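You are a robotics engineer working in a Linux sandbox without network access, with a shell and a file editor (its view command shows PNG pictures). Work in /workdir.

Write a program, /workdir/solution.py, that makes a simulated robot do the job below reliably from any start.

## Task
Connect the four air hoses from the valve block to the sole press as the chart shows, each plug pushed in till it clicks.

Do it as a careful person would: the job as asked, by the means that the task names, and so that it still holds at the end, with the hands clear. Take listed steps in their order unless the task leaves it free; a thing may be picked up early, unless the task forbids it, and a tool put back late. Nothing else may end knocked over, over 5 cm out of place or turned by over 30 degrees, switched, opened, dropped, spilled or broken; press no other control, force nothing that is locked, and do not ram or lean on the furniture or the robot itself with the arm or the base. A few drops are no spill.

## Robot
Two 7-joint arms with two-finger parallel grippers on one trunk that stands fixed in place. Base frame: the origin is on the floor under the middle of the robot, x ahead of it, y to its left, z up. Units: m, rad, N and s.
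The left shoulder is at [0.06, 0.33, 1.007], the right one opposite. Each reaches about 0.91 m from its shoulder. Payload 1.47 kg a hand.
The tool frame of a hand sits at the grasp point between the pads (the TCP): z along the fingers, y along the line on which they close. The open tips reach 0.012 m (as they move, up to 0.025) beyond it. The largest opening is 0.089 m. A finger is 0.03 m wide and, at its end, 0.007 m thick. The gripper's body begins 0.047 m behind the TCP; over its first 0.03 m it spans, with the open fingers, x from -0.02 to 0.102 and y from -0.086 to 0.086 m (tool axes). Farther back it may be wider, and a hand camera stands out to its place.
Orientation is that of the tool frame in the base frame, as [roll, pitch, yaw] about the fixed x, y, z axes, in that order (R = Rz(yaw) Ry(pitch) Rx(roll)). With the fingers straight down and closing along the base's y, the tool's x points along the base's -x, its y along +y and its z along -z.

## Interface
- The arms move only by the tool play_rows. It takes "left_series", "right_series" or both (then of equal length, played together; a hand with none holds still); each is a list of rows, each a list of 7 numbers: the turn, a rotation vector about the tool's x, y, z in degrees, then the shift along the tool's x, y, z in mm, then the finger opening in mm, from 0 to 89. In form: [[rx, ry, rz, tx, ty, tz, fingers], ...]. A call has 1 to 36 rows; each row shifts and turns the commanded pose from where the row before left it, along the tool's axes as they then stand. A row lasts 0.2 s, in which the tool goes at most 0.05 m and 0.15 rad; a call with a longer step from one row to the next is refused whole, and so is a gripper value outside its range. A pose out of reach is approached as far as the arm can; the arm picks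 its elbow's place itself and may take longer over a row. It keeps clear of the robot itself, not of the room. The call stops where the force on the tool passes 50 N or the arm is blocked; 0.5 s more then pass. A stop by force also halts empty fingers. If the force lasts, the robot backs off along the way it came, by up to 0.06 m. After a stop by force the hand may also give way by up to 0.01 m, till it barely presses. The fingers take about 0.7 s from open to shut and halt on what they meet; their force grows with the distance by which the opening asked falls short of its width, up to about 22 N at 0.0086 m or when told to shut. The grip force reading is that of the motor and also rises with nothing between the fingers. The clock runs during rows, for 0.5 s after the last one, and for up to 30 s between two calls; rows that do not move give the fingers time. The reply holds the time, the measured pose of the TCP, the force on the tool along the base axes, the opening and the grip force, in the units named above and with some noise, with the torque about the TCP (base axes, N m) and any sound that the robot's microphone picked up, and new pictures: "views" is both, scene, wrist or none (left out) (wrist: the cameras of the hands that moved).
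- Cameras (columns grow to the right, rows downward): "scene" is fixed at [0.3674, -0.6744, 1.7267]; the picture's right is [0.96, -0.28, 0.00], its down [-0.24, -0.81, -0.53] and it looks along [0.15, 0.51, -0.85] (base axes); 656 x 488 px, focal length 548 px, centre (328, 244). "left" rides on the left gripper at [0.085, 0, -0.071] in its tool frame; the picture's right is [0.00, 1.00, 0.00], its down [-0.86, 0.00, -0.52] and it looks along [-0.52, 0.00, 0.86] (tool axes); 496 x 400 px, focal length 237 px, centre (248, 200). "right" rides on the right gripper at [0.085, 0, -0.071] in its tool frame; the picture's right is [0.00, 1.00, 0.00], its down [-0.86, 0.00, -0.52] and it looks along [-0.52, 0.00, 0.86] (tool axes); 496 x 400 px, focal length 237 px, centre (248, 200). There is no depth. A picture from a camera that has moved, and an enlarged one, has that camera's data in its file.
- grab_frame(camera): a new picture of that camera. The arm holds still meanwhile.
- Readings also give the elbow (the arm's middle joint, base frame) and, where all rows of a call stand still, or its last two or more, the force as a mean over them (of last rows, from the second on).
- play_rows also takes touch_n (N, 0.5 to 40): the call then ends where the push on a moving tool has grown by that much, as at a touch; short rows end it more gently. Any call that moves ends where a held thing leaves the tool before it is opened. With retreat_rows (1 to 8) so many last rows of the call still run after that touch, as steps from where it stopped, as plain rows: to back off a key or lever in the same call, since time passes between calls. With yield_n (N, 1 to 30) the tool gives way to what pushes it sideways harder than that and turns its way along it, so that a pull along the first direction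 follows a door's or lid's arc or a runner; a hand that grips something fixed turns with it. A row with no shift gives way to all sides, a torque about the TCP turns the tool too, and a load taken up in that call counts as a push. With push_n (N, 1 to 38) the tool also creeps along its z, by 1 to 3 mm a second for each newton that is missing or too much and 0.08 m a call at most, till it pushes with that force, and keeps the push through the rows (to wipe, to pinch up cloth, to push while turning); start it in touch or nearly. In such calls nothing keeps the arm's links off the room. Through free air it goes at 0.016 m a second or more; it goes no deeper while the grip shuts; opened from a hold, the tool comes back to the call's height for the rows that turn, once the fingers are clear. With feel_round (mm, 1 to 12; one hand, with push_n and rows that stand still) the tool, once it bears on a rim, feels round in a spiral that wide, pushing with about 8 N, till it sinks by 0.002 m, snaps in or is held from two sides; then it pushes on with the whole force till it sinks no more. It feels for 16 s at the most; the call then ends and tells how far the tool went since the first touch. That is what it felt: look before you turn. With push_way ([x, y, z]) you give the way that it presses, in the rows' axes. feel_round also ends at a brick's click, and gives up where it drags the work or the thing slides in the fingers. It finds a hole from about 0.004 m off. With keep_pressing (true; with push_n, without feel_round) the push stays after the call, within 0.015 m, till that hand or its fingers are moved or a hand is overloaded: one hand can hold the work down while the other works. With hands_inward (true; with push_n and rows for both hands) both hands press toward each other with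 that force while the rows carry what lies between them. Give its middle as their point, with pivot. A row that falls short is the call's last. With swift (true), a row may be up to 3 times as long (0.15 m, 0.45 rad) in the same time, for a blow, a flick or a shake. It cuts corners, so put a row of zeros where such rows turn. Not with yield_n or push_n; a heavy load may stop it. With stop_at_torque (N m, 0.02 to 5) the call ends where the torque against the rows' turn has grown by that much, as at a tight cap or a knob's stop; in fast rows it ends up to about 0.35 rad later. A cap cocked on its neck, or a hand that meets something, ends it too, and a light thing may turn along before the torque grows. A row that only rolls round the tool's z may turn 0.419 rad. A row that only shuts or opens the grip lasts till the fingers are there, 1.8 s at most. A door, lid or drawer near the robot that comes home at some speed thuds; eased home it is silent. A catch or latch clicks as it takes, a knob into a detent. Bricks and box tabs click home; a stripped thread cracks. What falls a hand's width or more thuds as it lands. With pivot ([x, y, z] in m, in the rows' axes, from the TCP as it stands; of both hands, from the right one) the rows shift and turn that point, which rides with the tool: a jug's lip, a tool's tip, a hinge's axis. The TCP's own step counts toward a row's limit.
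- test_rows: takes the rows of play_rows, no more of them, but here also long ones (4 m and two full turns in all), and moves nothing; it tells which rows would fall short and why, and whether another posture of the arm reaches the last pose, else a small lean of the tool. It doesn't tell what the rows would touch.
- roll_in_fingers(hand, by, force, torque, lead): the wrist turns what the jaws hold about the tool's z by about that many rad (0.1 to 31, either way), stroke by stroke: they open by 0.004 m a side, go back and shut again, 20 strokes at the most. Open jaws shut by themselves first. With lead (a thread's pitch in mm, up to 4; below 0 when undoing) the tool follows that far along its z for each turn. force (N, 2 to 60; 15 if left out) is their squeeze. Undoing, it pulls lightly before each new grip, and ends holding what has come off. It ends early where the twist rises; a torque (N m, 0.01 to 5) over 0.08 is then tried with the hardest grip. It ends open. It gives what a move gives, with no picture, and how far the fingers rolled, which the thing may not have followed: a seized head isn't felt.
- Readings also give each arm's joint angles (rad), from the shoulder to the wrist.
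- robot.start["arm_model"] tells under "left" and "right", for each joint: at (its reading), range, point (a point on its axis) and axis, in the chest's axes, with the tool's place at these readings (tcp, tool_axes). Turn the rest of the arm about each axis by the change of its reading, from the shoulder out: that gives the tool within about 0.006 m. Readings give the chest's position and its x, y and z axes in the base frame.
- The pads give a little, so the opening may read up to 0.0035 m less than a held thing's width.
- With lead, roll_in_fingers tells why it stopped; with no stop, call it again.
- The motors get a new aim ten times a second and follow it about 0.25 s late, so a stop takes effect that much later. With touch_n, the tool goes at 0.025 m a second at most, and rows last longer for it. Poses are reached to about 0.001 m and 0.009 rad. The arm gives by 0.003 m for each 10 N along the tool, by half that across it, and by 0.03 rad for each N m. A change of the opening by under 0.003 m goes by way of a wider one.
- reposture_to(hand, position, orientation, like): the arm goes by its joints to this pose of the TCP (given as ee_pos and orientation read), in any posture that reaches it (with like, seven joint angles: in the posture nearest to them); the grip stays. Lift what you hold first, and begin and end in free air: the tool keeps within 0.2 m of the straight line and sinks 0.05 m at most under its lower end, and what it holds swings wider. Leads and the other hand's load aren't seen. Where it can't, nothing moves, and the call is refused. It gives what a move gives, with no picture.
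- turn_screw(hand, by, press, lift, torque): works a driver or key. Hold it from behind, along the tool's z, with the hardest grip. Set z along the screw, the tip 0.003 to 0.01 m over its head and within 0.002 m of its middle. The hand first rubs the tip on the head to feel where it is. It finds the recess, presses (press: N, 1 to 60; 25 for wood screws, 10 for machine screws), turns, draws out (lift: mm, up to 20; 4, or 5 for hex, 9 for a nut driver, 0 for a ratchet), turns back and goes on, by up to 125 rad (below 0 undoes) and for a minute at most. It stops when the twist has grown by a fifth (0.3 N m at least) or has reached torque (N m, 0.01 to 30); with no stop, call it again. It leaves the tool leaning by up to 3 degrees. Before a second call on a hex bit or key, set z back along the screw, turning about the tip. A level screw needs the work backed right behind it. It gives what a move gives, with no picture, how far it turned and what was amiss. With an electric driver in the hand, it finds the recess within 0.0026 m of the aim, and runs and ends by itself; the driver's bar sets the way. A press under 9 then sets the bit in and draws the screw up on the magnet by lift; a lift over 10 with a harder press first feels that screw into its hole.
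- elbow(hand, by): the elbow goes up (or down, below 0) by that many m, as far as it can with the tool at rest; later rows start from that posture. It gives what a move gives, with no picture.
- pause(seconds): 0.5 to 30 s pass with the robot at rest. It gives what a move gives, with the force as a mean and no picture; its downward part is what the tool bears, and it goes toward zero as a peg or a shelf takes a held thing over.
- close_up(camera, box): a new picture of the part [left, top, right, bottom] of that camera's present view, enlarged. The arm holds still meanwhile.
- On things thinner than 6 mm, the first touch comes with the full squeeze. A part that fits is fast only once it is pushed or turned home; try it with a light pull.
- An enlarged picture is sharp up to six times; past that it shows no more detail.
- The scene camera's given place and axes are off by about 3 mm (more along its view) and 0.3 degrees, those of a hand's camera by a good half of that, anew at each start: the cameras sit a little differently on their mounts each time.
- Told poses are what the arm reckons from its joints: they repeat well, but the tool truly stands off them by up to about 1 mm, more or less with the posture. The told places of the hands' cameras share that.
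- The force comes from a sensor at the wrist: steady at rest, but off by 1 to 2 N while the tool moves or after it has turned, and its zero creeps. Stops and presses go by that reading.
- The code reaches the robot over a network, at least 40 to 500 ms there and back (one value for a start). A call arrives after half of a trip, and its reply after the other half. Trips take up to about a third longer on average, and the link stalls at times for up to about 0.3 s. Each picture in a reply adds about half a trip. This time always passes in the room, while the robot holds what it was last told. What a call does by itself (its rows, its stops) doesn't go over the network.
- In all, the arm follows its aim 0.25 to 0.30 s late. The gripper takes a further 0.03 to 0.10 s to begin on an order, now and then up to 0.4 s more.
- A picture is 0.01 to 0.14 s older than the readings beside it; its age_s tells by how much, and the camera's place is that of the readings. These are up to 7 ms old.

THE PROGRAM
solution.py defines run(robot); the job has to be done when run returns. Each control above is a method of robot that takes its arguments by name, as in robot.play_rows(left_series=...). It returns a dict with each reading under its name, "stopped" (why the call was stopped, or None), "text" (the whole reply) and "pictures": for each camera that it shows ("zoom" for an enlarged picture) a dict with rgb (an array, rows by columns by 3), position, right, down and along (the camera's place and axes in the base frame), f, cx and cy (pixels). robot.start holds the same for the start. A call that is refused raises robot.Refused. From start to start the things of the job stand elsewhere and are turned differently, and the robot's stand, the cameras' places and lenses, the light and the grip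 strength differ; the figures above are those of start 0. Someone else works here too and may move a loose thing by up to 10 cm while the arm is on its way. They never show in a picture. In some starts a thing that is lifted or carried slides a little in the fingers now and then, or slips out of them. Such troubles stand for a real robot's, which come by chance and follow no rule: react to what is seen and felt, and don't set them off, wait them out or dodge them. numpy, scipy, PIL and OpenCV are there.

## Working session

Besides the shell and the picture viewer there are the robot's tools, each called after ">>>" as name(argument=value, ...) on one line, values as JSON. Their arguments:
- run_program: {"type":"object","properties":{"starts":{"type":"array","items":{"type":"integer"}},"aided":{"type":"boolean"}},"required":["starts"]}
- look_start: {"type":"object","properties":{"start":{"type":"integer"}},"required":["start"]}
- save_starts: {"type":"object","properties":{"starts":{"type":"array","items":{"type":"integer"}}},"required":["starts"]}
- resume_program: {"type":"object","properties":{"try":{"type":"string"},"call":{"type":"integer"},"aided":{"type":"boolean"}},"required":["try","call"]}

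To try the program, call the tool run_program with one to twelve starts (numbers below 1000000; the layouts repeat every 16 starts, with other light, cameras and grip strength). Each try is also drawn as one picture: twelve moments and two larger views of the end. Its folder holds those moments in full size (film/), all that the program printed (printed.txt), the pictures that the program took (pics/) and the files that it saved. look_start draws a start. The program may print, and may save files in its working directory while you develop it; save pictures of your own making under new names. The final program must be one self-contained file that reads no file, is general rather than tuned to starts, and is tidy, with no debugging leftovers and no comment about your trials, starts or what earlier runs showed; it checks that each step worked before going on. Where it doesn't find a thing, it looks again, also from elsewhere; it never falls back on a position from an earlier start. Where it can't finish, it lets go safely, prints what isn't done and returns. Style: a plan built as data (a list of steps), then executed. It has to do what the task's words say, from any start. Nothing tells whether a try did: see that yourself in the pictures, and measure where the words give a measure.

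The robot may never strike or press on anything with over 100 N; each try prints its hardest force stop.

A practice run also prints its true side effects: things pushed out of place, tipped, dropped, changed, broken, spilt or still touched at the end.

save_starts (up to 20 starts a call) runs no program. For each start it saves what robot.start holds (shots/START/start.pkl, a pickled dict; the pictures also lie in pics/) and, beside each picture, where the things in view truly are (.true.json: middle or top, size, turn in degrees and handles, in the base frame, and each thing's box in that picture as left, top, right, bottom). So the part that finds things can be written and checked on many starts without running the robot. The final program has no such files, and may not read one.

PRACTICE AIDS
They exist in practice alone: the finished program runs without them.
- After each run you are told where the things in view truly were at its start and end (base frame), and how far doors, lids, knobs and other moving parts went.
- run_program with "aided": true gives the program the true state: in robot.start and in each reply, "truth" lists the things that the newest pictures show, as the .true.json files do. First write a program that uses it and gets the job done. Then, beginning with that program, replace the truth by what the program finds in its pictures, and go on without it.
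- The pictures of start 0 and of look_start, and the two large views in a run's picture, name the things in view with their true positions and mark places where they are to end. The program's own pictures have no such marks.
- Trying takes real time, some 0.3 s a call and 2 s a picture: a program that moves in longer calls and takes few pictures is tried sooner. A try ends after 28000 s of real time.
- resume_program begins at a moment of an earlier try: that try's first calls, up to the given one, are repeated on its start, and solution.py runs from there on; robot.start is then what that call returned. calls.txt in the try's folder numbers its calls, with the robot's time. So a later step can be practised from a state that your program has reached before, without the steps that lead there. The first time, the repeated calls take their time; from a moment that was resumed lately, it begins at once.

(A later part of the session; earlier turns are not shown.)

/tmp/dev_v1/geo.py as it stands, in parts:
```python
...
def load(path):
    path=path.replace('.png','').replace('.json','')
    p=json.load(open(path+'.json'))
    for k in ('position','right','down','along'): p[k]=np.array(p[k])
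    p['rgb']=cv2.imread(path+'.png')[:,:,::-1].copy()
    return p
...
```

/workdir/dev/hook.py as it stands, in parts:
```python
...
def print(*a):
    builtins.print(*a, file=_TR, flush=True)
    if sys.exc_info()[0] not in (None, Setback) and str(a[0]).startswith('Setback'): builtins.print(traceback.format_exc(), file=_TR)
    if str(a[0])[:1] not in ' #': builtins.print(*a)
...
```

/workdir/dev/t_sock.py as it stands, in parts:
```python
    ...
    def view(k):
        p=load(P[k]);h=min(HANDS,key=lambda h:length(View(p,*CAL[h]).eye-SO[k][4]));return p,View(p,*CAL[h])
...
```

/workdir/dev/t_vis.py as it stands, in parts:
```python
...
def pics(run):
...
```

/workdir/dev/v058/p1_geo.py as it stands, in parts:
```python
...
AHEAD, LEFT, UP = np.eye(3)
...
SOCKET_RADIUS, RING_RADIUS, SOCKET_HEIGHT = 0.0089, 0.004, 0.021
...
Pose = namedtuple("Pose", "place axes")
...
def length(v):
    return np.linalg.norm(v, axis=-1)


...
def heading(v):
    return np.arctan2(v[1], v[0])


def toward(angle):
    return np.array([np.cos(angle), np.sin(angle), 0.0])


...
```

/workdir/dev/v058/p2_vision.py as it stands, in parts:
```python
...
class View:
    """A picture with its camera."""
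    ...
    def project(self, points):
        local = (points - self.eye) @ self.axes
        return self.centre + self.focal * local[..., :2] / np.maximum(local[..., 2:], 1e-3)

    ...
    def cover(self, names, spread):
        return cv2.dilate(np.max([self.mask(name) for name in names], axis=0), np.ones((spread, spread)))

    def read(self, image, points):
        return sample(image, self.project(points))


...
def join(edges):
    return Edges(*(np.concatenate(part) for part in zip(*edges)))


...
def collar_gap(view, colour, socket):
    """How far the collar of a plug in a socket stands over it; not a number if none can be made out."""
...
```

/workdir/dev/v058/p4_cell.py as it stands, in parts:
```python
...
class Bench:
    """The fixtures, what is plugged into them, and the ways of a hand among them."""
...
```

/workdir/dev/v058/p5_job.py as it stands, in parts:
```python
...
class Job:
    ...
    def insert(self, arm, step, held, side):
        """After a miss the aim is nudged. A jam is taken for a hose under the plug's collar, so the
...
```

View /tmp/m.png

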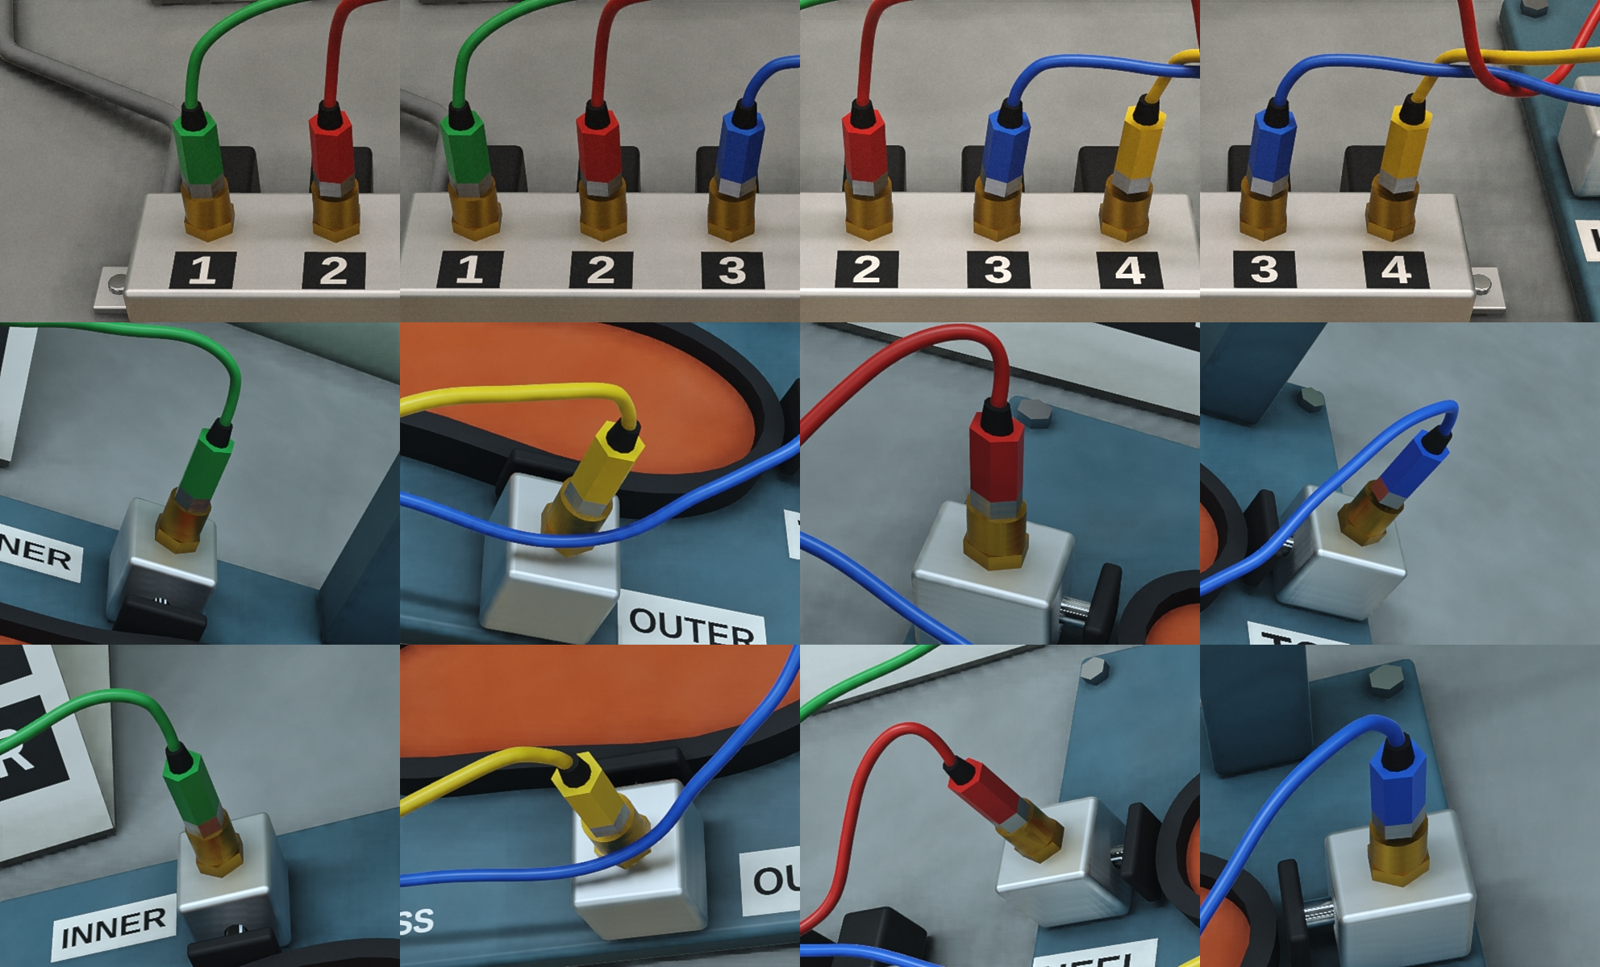

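```bash
cd /workdir; sed -n 1,292p dev/p2_vision.py
```

```text
# ---------------------------------------------------------------- pictures

# Hue, half its range in degrees, and the least saturation.
TINTS = dict(red=(-3, 14, 0.3), yellow=(52, 11, 0.3), green=(137, 24, 0.3), blue=(224, 15, 0.36),
             brass=(41, 13, 0.27), orange=(18, 12, 0.3))


class View:
    """A picture with its camera."""

    def __init__(self, shot, gains=1.0, offset=(0, 0, 0)):
        self.axes = np.column_stack([shot["right"], shot["down"], shot["along"]])
        self.eye = np.asarray(shot["position"]) + self.axes @ offset
        self.focal = shot["f"]
        self.centre = np.array([shot["cx"], shot["cy"]]) - 0.5
        self.rgb = cv2.GaussianBlur((shot["rgb"] * gains).astype(np.float32), (0, 0), 0.7)
        self.hsv = cv2.cvtColor(self.rgb, cv2.COLOR_RGB2HSV)
        self.bright = np.ascontiguousarray(self.hsv[..., 2])
        self.size = np.array(self.bright.shape[::-1])
        self.tints = {}

    def project(self, points):
        local = (points - self.eye) @ self.axes
        return self.centre + self.focal * local[..., :2] / np.maximum(local[..., 2:], 1e-3)

    def shows(self, points, border=0):
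        pixels = self.project(points)
        return np.all((pixels >= border) & (pixels <= self.size - 1 - border), axis=-1)

    def ray(self, pixels):
        flat = (np.asarray(pixels) - self.centre) / self.focal
        return unit(flat @ self.axes[:, :2].T + self.axes[:, 2])

    def on_level(self, pixels, level):
        ray = self.ray(pixels)
        return self.eye + ray * (level - self.eye[2]) / np.minimum(ray[..., 2:], -1e-3)

    def grain(self, point):
        """The size of a pixel at that point."""
        return (point - self.eye) @ self.axes[:, 2] / self.focal

    def tint(self, name):
        """How strongly each pixel has this colour."""
        if name not in self.tints:
            hue, spread, least = TINTS[name]
            off = np.abs((self.hsv[..., 0] - hue + 180) % 360 - 180)
            saturation = self.hsv[..., 1]
            self.tints[name] = (saturation * self.bright * np.clip((spread - off) / 4 + 0.5, 0, 1)
                                * np.clip(2 * saturation / least - 0.8, 0, 1))
        return self.tints[name]

    def mask(self, name):
        tint = self.tint(name)
        nearby = cv2.dilate(tint, np.ones((5, 5)))
        vivid = self.hsv[..., 1] > TINTS[name][2]
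        return ((tint > np.maximum(14, 0.35 * nearby)) & vivid).astype(np.uint8)

    def cover(self, names, spread):
        return cv2.dilate(np.max([self.mask(name) for name in names], axis=0), np.ones((spread, spread)))

    def read(self, image, points):
        return sample(image, self.project(points))


def sample(image, pixels):
    grid = np.asarray(pixels, np.float32)
    flat = grid.reshape(-1, grid.shape[-2], 2)
    return cv2.remap(np.asarray(image, np.float32), flat, None, cv2.INTER_LINEAR,
                     borderMode=cv2.BORDER_REPLICATE).reshape(grid.shape[:-1] + image.shape[2:])


def blobs(mask, least=1):
    """The pixels (column, row) of each connected part of a mask."""
    count, labels, stats, _ = cv2.connectedComponentsWithStats(mask.astype(np.uint8))
    found = []
    for label in range(1, count):
        left, top, width, height, area = stats[label]
        if area >= least:
            part = labels[top:top + height, left:left + width] == label
            found.append(np.argwhere(part)[:, ::-1] + (left, top))
    return found


def grey_gains(rgb):
    """The channel gains that take a camera's colour cast off the grey things that it sees."""
    pixels = rgb.reshape(-1, 3)[::5].astype(float)
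    gains = np.ones(3)
    for tolerance in (0.25, 0.12):
        even = pixels * gains
        grey = (np.ptp(even, axis=1) < tolerance * even.max(1)) & (np.abs(even.max(1) - 155) < 85)
        if grey.any():
            gains = 1 / np.median(pixels[grey] / pixels[grey].mean(1, keepdims=True), axis=0)
    return gains


def finger_corner(bright, near, side):
    """By how many pixels an open finger's back looks ragged, and the pixel of its tip's outer corner."""
    first, fine = near + (-side * 30, -14), 8
    rows, columns = np.mgrid[:44 * fine, :60 * fine] / fine
    patch = sample(bright, first + np.dstack([side * columns, rows]))
    patch -= np.percentile(patch, 8)
    behind = cv2.dilate(patch, np.ones((6 * fine + 1,) * 2))
    finger = max(blobs(patch < np.maximum(25, 0.4 * behind)), key=len)
    outer = np.zeros(len(patch))
    np.maximum.at(outer, finger[:, 1], finger[:, 0])
    top = np.argmax(np.bincount(finger[:, 1]) > 6 * fine)
    flank = np.arange(top + 3 * fine, min(top + 17 * fine, len(patch)))
    if top == 0 or len(flank) < 8 * fine:
        return np.inf, near
    low, corner, high = np.percentile(outer[flank] - FINGER_SLANT * (flank - top), (20, 50, 80))
    return (high - low) / fine, first + np.array([side * corner, top]) / fine


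def mount_offset(views):
    """How far a hand's camera sits from its told place, judged by the open fingertips, or None."""
    view, pictures = views[0], [view.bright for view in views]
    corners = []
    for side in (-1, 1):
        tip = OPEN_TIPS_MIDDLE + (side * OPEN_TIPS_SPAN / 2, 0, 0)
        ragged, corner = best_first(finger_corner(bright, view.centre + view.focal * tip[:2] / tip[2], side)
                                    for bright in pictures + [np.max(pictures, axis=0)])[0]
        if ragged > 0.8:
            return None
        corners.append(corner)
    span, skew = corners[1] - corners[0]
    middle = np.r_[np.mean(corners, axis=0) - view.centre, view.focal] * OPEN_TIPS_SPAN / span
    return OPEN_TIPS_MIDDLE - middle if abs(skew) < 2.5 else None


# ---------------------------------------------------------------- finding the fixtures

def spot_fixture(view, fixture, bench):
    """The rough pose of a fixture from the pattern of its brass sockets, or None."""
    pattern = np.array(list(fixture["ports"].values()))
    level = bench + pattern[0, 2] - SOCKET_HEIGHT / 2
    spots = []
    for blob in blobs(cv2.morphologyEx(view.mask("brass"), cv2.MORPH_CLOSE, np.ones((2, 2))), 6):
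        spot = view.on_level(blob.mean(0), level)
        if 0.009 < (np.ptp(blob, axis=0).max() + 1) * view.grain(spot) < 0.045:
            spots.append(spot)
    best, least = None, 0.008
    span = pattern[-1] - pattern[0]
    for first, last in itertools.permutations(spots, 2):
        yaw = wrap(heading(last - first) - heading(span))
        if abs(length(last - first) - length(span)) > 0.015 or abs(yaw) > np.pi / 3:
            continue
        axes = turn(yaw * UP)
        pose = Pose((first + last - axes @ (pattern[0] + pattern[-1])) / 2, axes)
        miss = length(placed(pose, pattern)[:, None] - spots).min(1).max()
        if miss < least:
            best, least = Pose(np.r_[pose.place[:2], bench], axes), miss
    return best


def socket_mouth(view, near, reach):
    """The pixel of the socket's hole nearest to a point, and how clearly it shows (up to 1)."""
    cell = 0.0005
    half = int((reach + 0.01) / cell)
    rows, columns = np.mgrid[-half:half + 1, -half:half + 1] * cell
    grid = near + np.dstack([rows, columns, 0 * rows])
    brass = view.read(np.maximum(view.tint("brass"), view.tint("yellow")), grid)      # glare turns it yellow
    brass /= np.maximum(cv2.dilate(brass, np.ones((15, 15))), 30)
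    radius = np.hypot(*np.mgrid[-18:19, -18:19]) * cell
    face, hole = (radius > 0.005) & (radius < 0.008), radius < 0.003
    inside = cv2.filter2D(brass, -1, hole / hole.sum())
    angle = np.arctan2(*np.mgrid[-18:19, -18:19])
    sectors = [face & (np.cos(angle - k * np.pi / 3) > 0.8) for k in range(6)]
    around = np.array([cv2.filter2D(brass, -1, sector / sector.sum()) for sector in sectors])
    score = cv2.GaussianBlur((around.min(0) + around.mean(0)) / 2 - inside, (0, 0), 1)
    best = np.unravel_index(score.argmax(), score.shape)
    return view.project(grid[best]), score[best]


def measure_fixture(view, fixture, rough):
    """The pose of a fixture, with the bench's height, from the holes of its sockets, or None."""
    pattern = np.array(list(fixture["ports"].values()))
    mouths = [socket_mouth(view, port, 0.018) for port in placed(rough, pattern)]
    seen = [score > 0.3 for _, score in mouths]
    if sum(seen) < 3:
        return None
    pixels = np.array([pixel for pixel, _ in mouths])[seen]

    def pose(x):
        return Pose(rough.place + x[:3], turn(x[3] * UP) @ rough.axes)

    fit = least_squares(lambda x: (view.project(placed(pose(x), pattern[seen])) - pixels).ravel(),
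                        np.zeros(4))
    return pose(fit.x) if np.abs(fit.fun).max() * view.grain(rough.place) < 0.0015 else None


# ---------------------------------------------------------------- reading the chart

def print_pattern(ink):
    """Lettering cut to its outline and scaled, so that two can be compared by a dot product."""
    left, top, width, height = cv2.boundingRect(ink.astype(np.uint8))
    if width < 3 or height < 3:
        return np.zeros(32 * 96)
    cut = ink[top:top + height, left:left + width].astype(np.float32)
    cut = cv2.GaussianBlur(cut, (0, 0), height / 12, borderType=cv2.BORDER_CONSTANT)
    cut = cv2.resize(cut, (96, 32), interpolation=cv2.INTER_AREA).ravel()
    return unit(cut - cut.mean())


def read_labels(cells, words):
    """Which of the words stands in each black cell, or None where that isn't plain."""
    seen, known = [], []
    for cell in cells:
        dark = cell < np.mean(np.percentile(cell, (5, 95)))
        parts = blobs(dark, 50)
        if not parts:
            return None
        box = np.zeros(cell.shape, np.uint8)
        cv2.fillConvexPoly(box, cv2.convexHull(max(parts, key=len).astype(np.int32)), 1)
        seen.append(print_pattern(cv2.erode(box, np.ones((7, 7)), borderValue=0) & ~dark))
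    for word in words:
        sheet = np.zeros((120, 500), np.uint8)
        cv2.putText(sheet, word, (20, 95), cv2.FONT_HERSHEY_SIMPLEX, 3, 1, 11)
        known.append(print_pattern(sheet))
    likeness = np.array(seen) @ np.array(known).T
    ranked = sorted((sum(likeness[row, k] for row, k in enumerate(order)), order)
                    for order in itertools.permutations(range(len(words))))
    (second, _), (best, order) = ranked[-2:]
    plain = min(likeness[row, k] for row, k in enumerate(order)) > 0.5 and best > second + 0.2
    return [words[k] for k in order] if plain else None


def read_chart(view):
    """The chart's rows, one for each valve in turn, as (valve, hose colour, cylinder), or None."""
    bars = []
    for colour in COLOURS:
        lines = []
        for blob in blobs(view.mask(colour), 80):
            short, long = sorted(cv2.minAreaRect(blob.astype(np.float32))[1])
            if 7 * short < long < 40 * short and len(blob) > 0.7 * (short + 1) * (long + 1):
                middle = blob.mean(0)
                along = np.linalg.svd(blob - middle, full_matrices=False)[2][0]
                along *= np.sign((view.ray(middle - along) - view.ray(middle + along)) @ LEFT)
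                lines.append((len(blob), colour, [middle - along * long / 2, middle + along * long / 2]))
        if not lines:
            return None
        bars.append(max(lines, key=lambda line: line[0])[1:])
    across = bars[0][1][1] - bars[0][1][0]
    bars.sort(key=lambda bar: bar[1][0] @ (-across[1], across[0]))
    ends = np.float32([end for _, pair in bars for end in pair])
    square = np.float32([(x, 50 + 80 * row) for row in range(4) for x in (110, 430)])
    warp = cv2.findHomography(ends, square)[0]
    if warp is None or length(cv2.perspectiveTransform(ends[None], warp)[0] - square).max() > 10:
        return None
    rows = np.split(cv2.warpPerspective(view.bright, warp, (660, 320), borderValue=255), 4)
    cylinders = read_labels([row[:, 430:635] for row in rows], list(SOLE_PRESS["ports"]))
    return cylinders and list(zip(VALVE_BLOCK["ports"], [colour for colour, _ in bars], cylinders))


# ---------------------------------------------------------------- finding plugs

def spot_plugs(view, colour, level):
    """Rough poses of the plugs of one colour, taken to lie flat with their axis at that level."""
    mask = view.mask(colour)
    fine = cv2.resize(mask.astype(np.float32), None, fx=2, fy=2, interpolation=cv2.INTER_CUBIC) > 0.5
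    pixels = np.dstack(np.meshgrid(np.arange(view.size[0]), np.arange(view.size[1])))
    grain = cv2.resize(np.minimum(view.grain(view.on_level(pixels, level)), 0.004), None, fx=2, fy=2)
    thickness = cv2.distanceTransform(fine.astype(np.uint8), cv2.DIST_L2, 5) * grain / 2
    angles = np.radians(np.arange(0, 360, 4))
    along = np.array([toward(angle) for angle in angles])
    across = np.cross(UP, along)
    plugs = []
    for core in blobs(thickness > 0.0047, 3):
        centre = view.on_level((core.mean(0) - 0.5) / 2, level)
        if np.ptp(core, axis=0).max() * view.grain(centre) / 2 > 0.032:
            continue

        def mean(image, stations, sides):
            s, t = np.array(list(itertools.product(stations, sides))).T / 1000
            return view.read(image, centre + along[:, None] * s[:, None] + across[:, None] * t[:, None]).mean(1)

        light = mean(view.bright, (-6, 0, 6), (0,)).mean()
        body = mean(mask, (-10, -6, 6, 10), (-6, 0, 6))
        clear = 1 - mean(mask, (-8, 0, 8), (-12, -10, 10, 12))
        collar = 1 - mean(mask, (18, 21, 24, 27), (-2, 0, 2))
        boot = mean(view.bright < 0.5 * light, (-18, -16, -14), (-2, 0, 2))
        hose = np.max([mean(mask, (-23, -26, -29, -32), (side,)) * (1 - abs(side) / 10)
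                       for side in range(-3, 4)], axis=0)
        score = 2 * body + clear + collar + boot + hose
        best = score.argmax()
        if body[best] > 0.7 and clear[best] > 0.5 and hose[best] + boot[best] > 0.6:
            plugs.append((score[best], Pose(centre, axes_from(along[best], UP))))
    return [plug for _, plug in sorted(plugs, key=lambda pair: -pair[0])]


def is_new(plug, known):
    return all(length(plug.place - other.place) > 0.03 for other in known)
```

```bash
cd /workdir; sed -n 352,486p dev/p2_vision.py; grep -n "SOCKET_\|^COLLAR\|^FLAT\|BOOT" dev/p1_geo.py; cat dev/t_gap3.py
```

```text
                 np.tile(first if inner is None else inner, (count, 1)), np.full(count, inner is not None))


def join(edges):
    return Edges(*(np.concatenate(part) for part in zip(*edges)))


def plug_outline(eye, held=False):
    """The edges of a plug that show from eye, in its own axes; fingers shade a held one's sides."""
    faces = np.array([toward(k * np.pi / 3) for k in range(6)])
    facing = faces @ eye >= min(FLAT, max(faces @ eye))
    from_behind = unit(eye)[2] < -0.6 and not held
    edges = []
    for k in range(6):
        before, after = (CORNER * toward((k + side) * np.pi / 3) for side in (-0.5, 0.5))
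        if facing[k] != from_behind:
            edges.append(edge(before - BODY * UP, after - BODY * UP, FLAT * faces[k]))
        if facing[k]:
            edges.append(edge(before + BODY * UP, after + BODY * UP, FLAT * faces[k]))
            edges.append(edge(before + COLLAR * UP, after + COLLAR * UP, count=5))
        if facing[k] and facing[(k + 1) % 6]:
            edges.append(edge(after - BODY * UP, after + BODY * UP))
            edges.append(edge(after + BODY * UP, after + COLLAR * UP, count=5))
        elif (facing[k] or facing[(k + 1) % 6]) and not held:
            edges.append(edge(after - BODY * UP, after + BODY * UP, np.zeros(3), 14))
    if held:
        for side in (-PIN, PIN):
            rim = side * unit(np.cross(UP, eye))
            edges.append(edge(rim + (COLLAR + 0.002) * UP, rim + (TIP - 0.002) * UP))
    return join(edges)


def socket_outline(eye):
    """The edges of a socket's brass that show from eye, from the middle of its top."""
    facing = heading(eye)
    edges = []
    for side in (-1, 1):
        rim = SOCKET_RADIUS * toward(facing + side * np.arccos(min(1, SOCKET_RADIUS / length(eye[:2]))))
        edges.append(edge(rim, rim - 0.013 * UP, -0.006 * UP, 16))
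    far = facing + np.pi if eye[2] > 0 else facing
    arcs = [(SOCKET_RADIUS, far + np.linspace(-1.3, 1.3, 24), lambda point: point - 0.002 * UP)]
    if unit(eye)[2] > 0.15:
        arcs.append((RING_RADIUS, np.linspace(0, 2 * np.pi, 24, endpoint=False), lambda point: 2 * point))
    for radius, angles, inner in arcs:
        points = radius * np.array([toward(angle) for angle in angles])
        edges.append(Edges(points, unit(np.cross(UP, points)), inner(points), np.full(len(points), True)))
    return join(edges)


def trace_edges(view, colour, pose, edges, reach):
    """Search across each edge point: its pixel, the edge's normal, and how sure it is (0 to 1)."""
    pixels = view.project(placed(pose, edges.points))
    along = unit(view.project(placed(pose, edges.points + 1e-4 * edges.along)) - pixels)
    normal = along[:, ::-1] * (1, -1)
    inward = np.sum((view.project(placed(pose, edges.inner)) - pixels) * normal, axis=1) > 0
    normal[inward] *= -1
    span = max(3.0, reach / view.grain(pose.place))
    offsets = np.arange(-np.ceil(span) - 4, np.ceil(span) + 4.1, 0.5)
    lines = pixels[:, None] + offsets[:, None] * normal[:, None]
    rgb = np.mean([sample(view.rgb, lines + k * along[:, None]) for k in range(-3, 4)], axis=0)
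    rgb = cv2.blur(rgb, (3, 1))
    hue, saturation, bright = np.moveaxis(cv2.cvtColor(rgb, cv2.COLOR_RGB2HSV), 2, 0)
    off = np.abs((hue - TINTS[colour][0] + 180) % 360 - 180)
    tint = saturation * bright / (bright + 25) * np.clip((40 - off) / 20, 0, 1)
    slope = length(rgb[:, 6:-10] - rgb[:, 10:-6])
    contrast = slope / (bright[:, 8:-8] + 25)
    ends = (tint[:, 16:] < 0.6 * tint[:, :-16]) & (tint[:, :-16] > 0.1)
    sure = np.clip(contrast / 0.08 - 0.3, 0, 1) * np.where(edges.tinted[:, None] & ~ends, 0.2, 1)
    sure *= (slope >= np.roll(slope, 1, 1)) & (slope > np.roll(slope, -1, 1))
    sure[:, [0, -1]] = 0
    offsets = offsets[8:-8]
    best = np.argmax(sure * np.sqrt(contrast) * np.exp(-(offsets / span) ** 2), axis=1)
    index = np.arange(len(best))
    low, top, high = (slope[index, best + k] for k in (-1, 0, 1))
    shift = offsets[best] + 0.25 * np.clip((high - low) / np.maximum(2 * top - low - high, 1e-9), -1, 1)
    return pixels + shift[:, None] * normal, normal, sure[index, best] * view.shows(placed(pose, edges.points), 5)


def fit_shape(views, colour, outline, guess, doubt, reaches, cover=None):
    """Fit a shape's pose to its edges in the views.

    doubt is how far guess may be off along and about its own axes. Returns the pose and the
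    share of the outline that the last view bears out, sparing some that the mask cover hides.
    """
    doubt, x = np.asarray(doubt), np.zeros(6)

    def pose(x):
        return compose(guess, Pose(x[:3] * doubt[:3], turn(x[3:] * doubt[3:])))

    def misses(x, view, edges, pixels, normal, _):
        return np.sum((view.project(placed(pose(x), edges.points)) - pixels) * normal, axis=1)

    for reach in reaches:
        traces = []
        for view in views:
            edges = outline(placed(inverse(pose(x)), view.eye))
            pixels, normal, sure = trace_edges(view, colour, pose(x), edges, reach)
            traces.append((view, edges, pixels, normal, sure * (edges.tinted | (reach < 0.002))))
        used = np.concatenate([trace[-1] for trace in traces])
        slack = max(0.6, 0.15 * reach / views[-1].grain(guess.place))
        for _ in range(5):
            miss, *moved = (np.concatenate([misses(x + step, *trace) for trace in traces])
                            for step in 1e-3 * np.eye(7, 6, -1))
            slopes = (np.array(moved) - miss) * 1e3
            weighted = slopes * used / (1 + (miss / slack) ** 2)
            x = x - np.linalg.solve(weighted @ slopes.T + np.eye(6), weighted @ miss + x)
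    borne_out = traces[-1][-1] * np.exp(-(misses(x, *traces[-1]) / 1.5) ** 2)
    weights = 0.6 * edges.tinted / edges.tinted.sum() + 0.4 / len(borne_out)
    hidden = 0 if cover is None else views[-1].read(cover, placed(pose(x), edges.points))
    return pose(x), weights @ borne_out / (1 - min(0.3, weights @ (hidden * (1 - borne_out))))


def other_hoses(view, colour):
    return view.cover([other for other in COLOURS if other != colour], 5)


def fit_plug(view, colour, guess, held=False):
    """The exact pose of a plug near guess, however it has rolled, tipped or slid, or None."""
    doubt = (0.004, 0.0015, 0.004, 0.05, 0.2, 0.2) if held else (0.02, 0.008, 0.008, 0.2, 0.2, 0.2)
    cover, best, most = other_hoses(view, colour), None, 0
    for slide, tip, roll in itertools.product((0, 0.007, -0.007), (0, 0.5, -0.5), (0, 0.35, -0.35)):
        start = compose(guess, Pose(slide * UP, turn(tip * LEFT) @ turn(roll * UP)))
        plug, support = fit_shape([view], colour, lambda eye: plug_outline(eye, held), start, doubt,
                                  (0.005, 0.003, 0.0015, 0.0008), cover)
        support -= held * min(0.15, 30 * length(plug.place - guess.place))
        pin_raised = max(0, plug.axes[2, 2] - 0.05)        # unlikely: a hose lifts the other end
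        merit = support - 0.5 * (1 - plug.axes[:, 2] @ guess.axes[:, 2]) - 0.3 * pin_raised
        if support > 0.6 and merit > most and length(plug.place - guess.place) < 0.1:
            best, most = plug, merit
        if most > 0.82:
            break
    return best



24:BODY, COLLAR, TIP, BOOT = 0.0115, 0.0185, 0.0285, -0.0195
25:FLAT, CORNER, PIN = 0.007, 0.00808, 0.0027      # radii
27:SOCKET_RADIUS, RING_RADIUS, SOCKET_HEIGHT = 0.0089, 0.004, 0.021
import sys; sys.path.insert(0,'dev')
from t_vis import *
import t_vis
exec(open('dev/p3_arm.py').read()+open('dev/p4_cell.py').read())
col={'1':'green','2':'red','3':'blue','4':'yellow','INNER':'green','HEEL':'red','TOE':'blue','OUTER':'yellow'}
S=[];fs=t_vis.fit_shape
def f(*a):
    r=fs(*a);S.append(r[1]);return r
t_vis.fit_shape=f
for run in sorted(glob.glob('runs/%s*'%sys.argv[1])):
    L=pickle.load(open(run+'/log.pkl','rb'))
    st=[x for x in L if x[0]=='state'][-1]
    b=Bench(*(Pose(*p) for p in st[2])); cal=st[4]
    P=pics(run)
    ends=sorted({int(l.split()[0][1:]) for l in open(run+'/trace.txt') if 'collar_gap' in l})
    print(run)
    for e in ends:
        out=[]
        for n in range(e-3,e+1):
            if n not in P: continue
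            s=load(P[n][:-4]); v=View(s)
            name=min(b.ports,key=lambda k:length(v.project(b.ports[k]+.01*UP)-v.size/2))
            fx=[p for F,p in b.fixtures if name in F['ports']][0]
            v=View(s,*cal[int(fx.place[1]<0)]); S.clear()
            out.append('%s %4.1f(%.2f b%.1f)'%(name[0],1000*collar_gap(v,col[name],b.ports[name]),max(S),bare_share(v,b.ports[name])))
        print('  ',e,' '.join(out))
```

```bash
cd /workdir; cat dev/t_vis.py | head -30; nproc; cat > dev/t_gap4.py <<'E'
import sys; sys.path.insert(0,'dev')
from t_vis import *
import t_vis
from multiprocessing import Pool
exec(open('dev/p3_arm.py').read()+open('dev/p4_cell.py').read())
col={'1':'green','2':'red','3':'blue','4':'yellow','INNER':'green','HEEL':'red','TOE':'blue','OUTER':'yellow'}
def one(run):
    L=pickle.load(open(run+'/log.pkl','rb'))
    S=[x for x in L if x[0]=='state']
    if not S: return []
    st=S[-1]
    b=Bench(*(Pose(*p) for p in st[2])); cal=st[4]
    P=pics(run); T=open(run+'/trace.txt').read().split('\n')
    idx=[i for i,l in enumerate(T) if ' inspect ' in l]; a=idx[-2] if len(idx)>1 else 0
    ends=sorted({int(l.split()[0][1:]) for l in T[a:] if 'collar_gap' in l}); out=[]
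    for e in ends:
        for n in range(e-3,e+1):
            if n not in P: continue
            s=load(P[n][:-4]); v=View(s)
            name=min(b.ports,key=lambda k:length(v.project(b.ports[k]+.01*UP)-v.size/2))
            fx=[p for F,p in b.fixtures if name in F['ports']][0]
            c=cal[int(fx.place[1]<0)]; v=View(s,*c)
            out.append((run,e,name,P[n][:-4],c,b.ports[name],collar_gap(v,col[name],b.ports[name])))
    return out
if __name__=='__main__':
    runs=sorted(sum([glob.glob('runs/%s_*'%x) for x in sys.argv[1:]],[]))
    R=sum(Pool(4).map(one,runs),[]); pickle.dump(R,open('/tmp/gaps.pkl','wb')); print(len(R))
E
python dev/t_gap4.py 051 052 058
```

```text
import sys,glob,pickle,json,time
exec(open('dev/p1_geo.py').read()+open('dev/p2_vision.py').read())
sys.path.insert(0,'dev'); from geo import load
def V(f,off=(0,0,0)):
    p=load(f);return View(p,grey_gains(p['rgb']),off)
def draw(v,pose,outline,scale=2,gamma=.6):
    im=cv2.resize((255*np.clip(v.rgb[:,:,::-1]/255.,0,1)**gamma).astype(np.uint8),None,fx=scale,fy=scale,interpolation=cv2.INTER_CUBIC)
    e=outline(placed(inverse(pose),v.eye))
    for (u,w),t in zip((v.project(placed(pose,e.points))+.5)*scale-.5,e.tinted): cv2.circle(im,(int(round(u)),int(round(w))),1,(255,0,255) if t else (0,255,255),-1)
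    return im
def pics(run):
    import os
    run=run if os.path.isdir(run) else glob.glob('/workdir/runs/%s*'%run)[0]
    fs=[f for f in sorted(glob.glob(run+'/pics/*.png'),key=lambda f:int(os.path.basename(f).split('_')[0])) if not os.path.basename(f).startswith('000')]
    ns=[int(l.split()[0]) for l in open(run+'/calls.txt') if 'grab_frame' in l or 'close_up' in l]
    if '/015_' in run:
        for r in [int(l.split()[0][1:]) for l in open(run+'/printed.txt') if 'REFUSED' in l]: ns=[n+(n>=r) for n in ns]
    if len(fs)<len(ns):
        first=int(open(run+'/calls.txt').read().split('\n')[-2].split()[0])-int([l for l in open(run+'/trace.txt') if l.startswith('calls')][0].split()[1])
        ns=[n-first for n in ns if n>first]
    if len(fs)!=len(ns): print('mismatch',len(fs),len(ns))
    return dict(zip(ns,fs))
if __name__=='__main__':
  for s in list(range(32))+[48,64]:
    out=[]
    for c in('scene','left','right'):
        v=V(f'shots/{s}/pics/000_{c}');r=[spot_fixture(v,F,.74) for F in(VALVE_BLOCK,SOLE_PRESS)];ch=read_chart(v)
        out.append(' '.join('-' if x is None else '%.3f,%.3f'%tuple(x.place[:2]) for x in r)+' '+('-' if ch is None else ''.join(a+b[0]+c[0] for a,b,c in ch)))
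    print(s,' | '.join(out))
  P='runs/008_start0/pics/'
2
328
```

```bash
cd /workdir; cat > dev/t_gap5.py <<'E'
import sys; sys.path.insert(0,'dev')
from t_vis import *
FOOT_RADIUS=0.0095
def foot_rise(view, socket):
    rises = np.linspace(-0.005, 0.005, 101)
    rim = [FOOT_RADIUS * toward(heading(view.eye - socket) + angle) for angle in np.linspace(-0.8, 0.8, 15)]
    grid = socket + np.array(rim)[:, None] + (rises[:, None] - SOCKET_HEIGHT) * UP
    saturation = view.read(view.hsv[..., 1], grid)
    steps = saturation[:, 10:] - saturation[:, :-10]
    hidden = view.read(view.cover(("red", "green", "blue"), 5), grid).max(1) > 0
    clear = (steps.max(1) > 0.25) & ~hidden & (saturation[:, 0] < 0.4)
    return np.median(rises[5:-5][steps.argmax(1)][clear]) if clear.sum() > 4 else np.nan
R=pickle.load(open('/tmp/gaps.pkl','rb')); D={}
for run,e,name,f,c,port,gap in R:
    v=View(load(f),*c); ft=foot_rise(v,port)
    D.setdefault(run,{}).setdefault(e,[]).append('%s%5.1f'%(name[0],1000*(gap-ft)))
for run in D: print(run[14:].ljust(5),' | '.join(' '.join(x) for x in D[run].values()))
E
python dev/t_gap5.py
```

```text
110   1 -1.4 2 -1.5 3 -0.9 4 -1.2 | I -1.3 O -1.3 H -1.6 T -1.4
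154   1 -0.8 2 -0.8 3 -0.7 4  0.8 | I -1.1 O -1.2 H -1.1 T -1.2
170   1 -1.7 2 -1.5 3 -0.3 4 -0.6 | I -1.3 O -1.4 H  nan T  0.1
68    1 -1.1 2 -1.0 3 -0.7 4 -1.0 | I -1.1 O -1.2 H  nan T -1.0 | I -1.2 O -0.8 H -0.0 T -1.3 | I -1.1 O -0.9 H -1.0 T -1.3 | I -1.5 O -0.8 H  nan T -1.1
70    1 -1.3 2 -1.3 3 -0.7 4 -0.9 | I -1.1 O -1.1 H -1.1 T -1.4
77    1 -1.5 2 -1.0 3 -0.7 4 -1.0 | I -1.1 O -1.4 H  nan T -1.1 | I  4.3 O -0.9 H -1.1 T -1.3
81    1 -0.8 2 -1.1 3 -0.8 4 -1.0 | I -1.2 O -1.2 H -1.2 T -1.1
82    1 -1.2 2 -1.4 3  0.1 4 -0.6 | 1 -1.0 2 -1.5 3 -0.0 4 -0.2 | I -1.0 O  nan H  nan T -0.7 | I -1.2 O  nan H -1.4 T -1.2
83    1 -1.1 2 -1.3 3 -0.9 4 -0.7 | I -1.2 O  6.3 H  1.9 T -1.1 | I -1.0 O  nan H -1.3 T -1.3 | I -1.0 O  nan H -1.3 T -1.6
92    1 -1.3 2 -1.3 3 -0.1 4 -1.4 | I -1.5 O -1.1 H -1.5 T -0.7
94    1 -0.1 2 -1.5 3 -0.2 4 -0.6 | I  0.3 O -0.8 H -1.0 T  0.3
95    1 -1.4 2 -1.4 3 -1.3 4 -1.4 | I -1.1 O -0.3 H -1.0 T -1.0
108   1 -1.1 2 -0.9 3 -0.5 4 -0.2 | I -1.0 O -0.8 H -1.3 T -1.0
126   1 -1.4 2 -0.1 3 -1.0 4 -0.2 | I -1.6 O  nan H -1.3 T -1.5
186   1 -1.1 2 -1.3 3  0.0 4 -1.0 | I  nan O -1.1 H -0.8 T -0.3
71    1 -1.5 2 -1.7 3 -1.0 4  2.1 | 1 -2.1 2 -0.9 3 -1.3 4 -1.0 | I -1.3 O -1.6 H -1.2 T -1.2
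72    1 -0.8 2 -1.3 3 -1.0 4 -0.8 | I -1.1 O -0.0 H -1.1 T -0.9
73    1 -1.3 2 -1.2 3 -0.9 4 -1.1 | I -1.3 O -1.1 H -1.3 T -0.6
75    1 -1.1 2 -1.2 3 -1.0 4 -1.0 | I -1.3 O -0.7 H -0.8 T -1.1
85    1 -1.3 2 -1.1 3 -1.6 4 -1.0 | I -1.1 O -0.9 H -0.9 T -1.1
93    1 -1.2 2 -1.2 3 -0.9 4 -0.2 | I -1.3 O -1.1 H  0.8 T -1.2
96    1 -1.1 2 -1.4 3 -1.1 4 -1.2 | I -0.3 O -1.0 H -0.2 T -1.2
98    1 -1.2 2 -1.3 3 -1.1 4 -1.1 | I -0.9 O -1.6 H -1.3 T -1.4
5006  1 -1.1 2 -1.2 3 -0.9 4 -1.1 | I  3.2 O -0.5 H -1.3 T -1.4
5010  1 -1.7 2 -1.2 3 -0.8 4 -0.6 | I -1.2 O -0.7 H -0.7 T -1.1
5013  1 -1.4 2 -1.0 3 -1.5 4 -1.3 | I  1.6 O -1.5 H -0.9 T -1.0 | I -1.0 O -1.3 H -1.1 T -1.4
5020  1 -1.4 2 -1.6 3 -1.2 4 -0.6 | I -0.8 O -1.2 H -0.9 T -1.5
5021  1 -1.2 2 -1.2 3 -1.1 4 -0.8 | I -1.4 O -2.0 H  1.0 T -1.2
5032  1 -0.7 2 -1.1 3 -0.8 4 -0.8 | I -1.3 O -1.0 H -1.3 T -1.0
5038  1 -1.2 2 -0.1 3 -0.1 4  1.7 | I -1.7 O  nan H -1.4 T  0.2 | I -1.2 O  nan H -1.2 T  0.0
5040  1 -1.1 2 -1.3 3 -1.0 4 -1.0 | I  nan O -1.4 H -1.2 T -1.1
5043  1 -0.9 2 -1.2 3 -0.8 4  0.0 | I -1.1 O -0.3 H -0.7 T -1.1
5045  1 -1.8 2 -1.8 3 -1.3 4 -1.2 | I -0.2 O -0.1 H -1.0 T -1.1
5051  1 -1.4 2 -1.5 3 -1.2 4 -1.4 | I -0.8 O -0.2 H -1.4 T -1.0
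99    1 -1.1 2 -2.5 3  nan 4  nan | 1 -1.8 2 -2.3 3 -1.3 4 -1.5 | I -0.3 O -1.6 H -1.0 T  0.2
```

```bash
cd /workdir; cat > /tmp/fit.py <<'E'
exec(open('dev/t_gap5.py').read().split('R=pickle')[0])
R=pickle.load(open('/tmp/gaps.pkl','rb')); A=[]
for run,e,name,f,c,port,gap in R:
    v=View(load(f),*c); ft=foot_rise(v,port); d=v.eye-port
    A.append((d[2]/length(d[:2]),gap-ft,ft))
A=np.array(A); print(np.nanmedian(A[:,2])); A=A[np.abs(A[:,1]+.0011)<.0006]
for lo,hi in((0,.7),(.7,.85),(.85,1),(1,1.2),(1.2,3)):
    m=(A[:,0]>lo)&(A[:,0]<=hi); print(lo,hi,m.sum(),np.median(A[m,1])*1000)
E
python /tmp/fit.py; grep -n "SOCKET_HEIGHT" dev/p*.py; sed -n 1,50p dev/p1_geo.py
```

```text
0.0014000000000000002
0 0.7 36 -1.2098905119667673
0.7 0.85 57 -1.0950084652863397
0.85 1 81 -1.105987314535228
1 1.2 53 -1.2097586199699468
1.2 3 33 -1.1210187317192577
dev/p1_geo.py:27:SOCKET_RADIUS, RING_RADIUS, SOCKET_HEIGHT = 0.0089, 0.004, 0.021
dev/p2_vision.py:135:    level = bench + pattern[0, 2] - SOCKET_HEIGHT / 2
"""Connect the four air hoses between the valve block and the sole press as the chart shows.

The plugs lie flat and the sockets point up. A hand therefore takes a plug leaning back over the
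hose, swings it upright, lines the pin up with the socket by its own camera and pushes until the
latch is heard. Lengths are in metres, angles in radians and forces in newtons.
"""
import contextlib
import itertools
from collections import namedtuple

import cv2
import numpy as np
from scipy.optimize import least_squares
from scipy.sparse.csgraph import dijkstra
from scipy.spatial import KDTree
from scipy.spatial.transform import Rotation

HANDS = ("left", "right")
COLOURS = ("green", "red", "blue", "yellow")
AHEAD, LEFT, UP = np.eye(3)
BENCH_GUESS = 0.74          # a standard bench; its real height is measured

# A plug, along its own z from the middle of the coloured hexagon toward the pin.
BODY, COLLAR, TIP, BOOT = 0.0115, 0.0185, 0.0285, -0.0195
FLAT, CORNER, PIN = 0.007, 0.00808, 0.0027      # radii
HOSE_RADIUS = 0.0023
SOCKET_RADIUS, RING_RADIUS, SOCKET_HEIGHT = 0.0089, 0.004, 0.021

# The two fixtures in their own axes (x away from the worker, z up from the bench): the top of
# each socket, and their solid parts as boxes (x from, x to, y from, y to, height). The press's
# last two boxes keep the hands away from what stands behind it.
VALVE_BLOCK = dict(
    name="valve block",
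    ports={"1": (0, 0.075, 0.056), "2": (0, 0.025, 0.056),
           "3": (0, -0.025, 0.056), "4": (0, -0.075, 0.056)},
    boxes=[(-0.037, 0.019, -0.105, 0.105, 0.036), (0.019, 0.054, -0.09, 0.09, 0.033),
           (-0.02, 0.002, -0.125, 0.125, 0.006)])
SOLE_PRESS = dict(
    name="sole press",
    ports={"INNER": (0.09, 0, 0.072), "OUTER": (-0.09, 0, 0.072),
           "HEEL": (0, 0.173, 0.072), "TOE": (0.004, -0.143, 0.072)},
    boxes=[(-0.117, 0.134, -0.171, 0.2, 0.012), (-0.055, 0.055, -0.103, 0.133, 0.028),
           (0.05, 0.11, -0.019, 0.019, 0.05), (-0.11, -0.05, -0.019, 0.019, 0.05),
           (-0.019, 0.019, 0.133, 0.193, 0.05), (-0.019, 0.019, -0.162, -0.103, 0.05),
           (0.09, 0.175, -0.13, -0.083, 0.365), (0.175, 0.6, -0.2, 0.2, 0.3),
           (0.125, 0.6, 0.2, 0.8, 0.3)])

# The hand in tool axes.
FINGER_HALF, FINGER_END, FINGER_THICK = 0.015, 0.0248, 0.0075
WIDE_OPEN = 0.089
```

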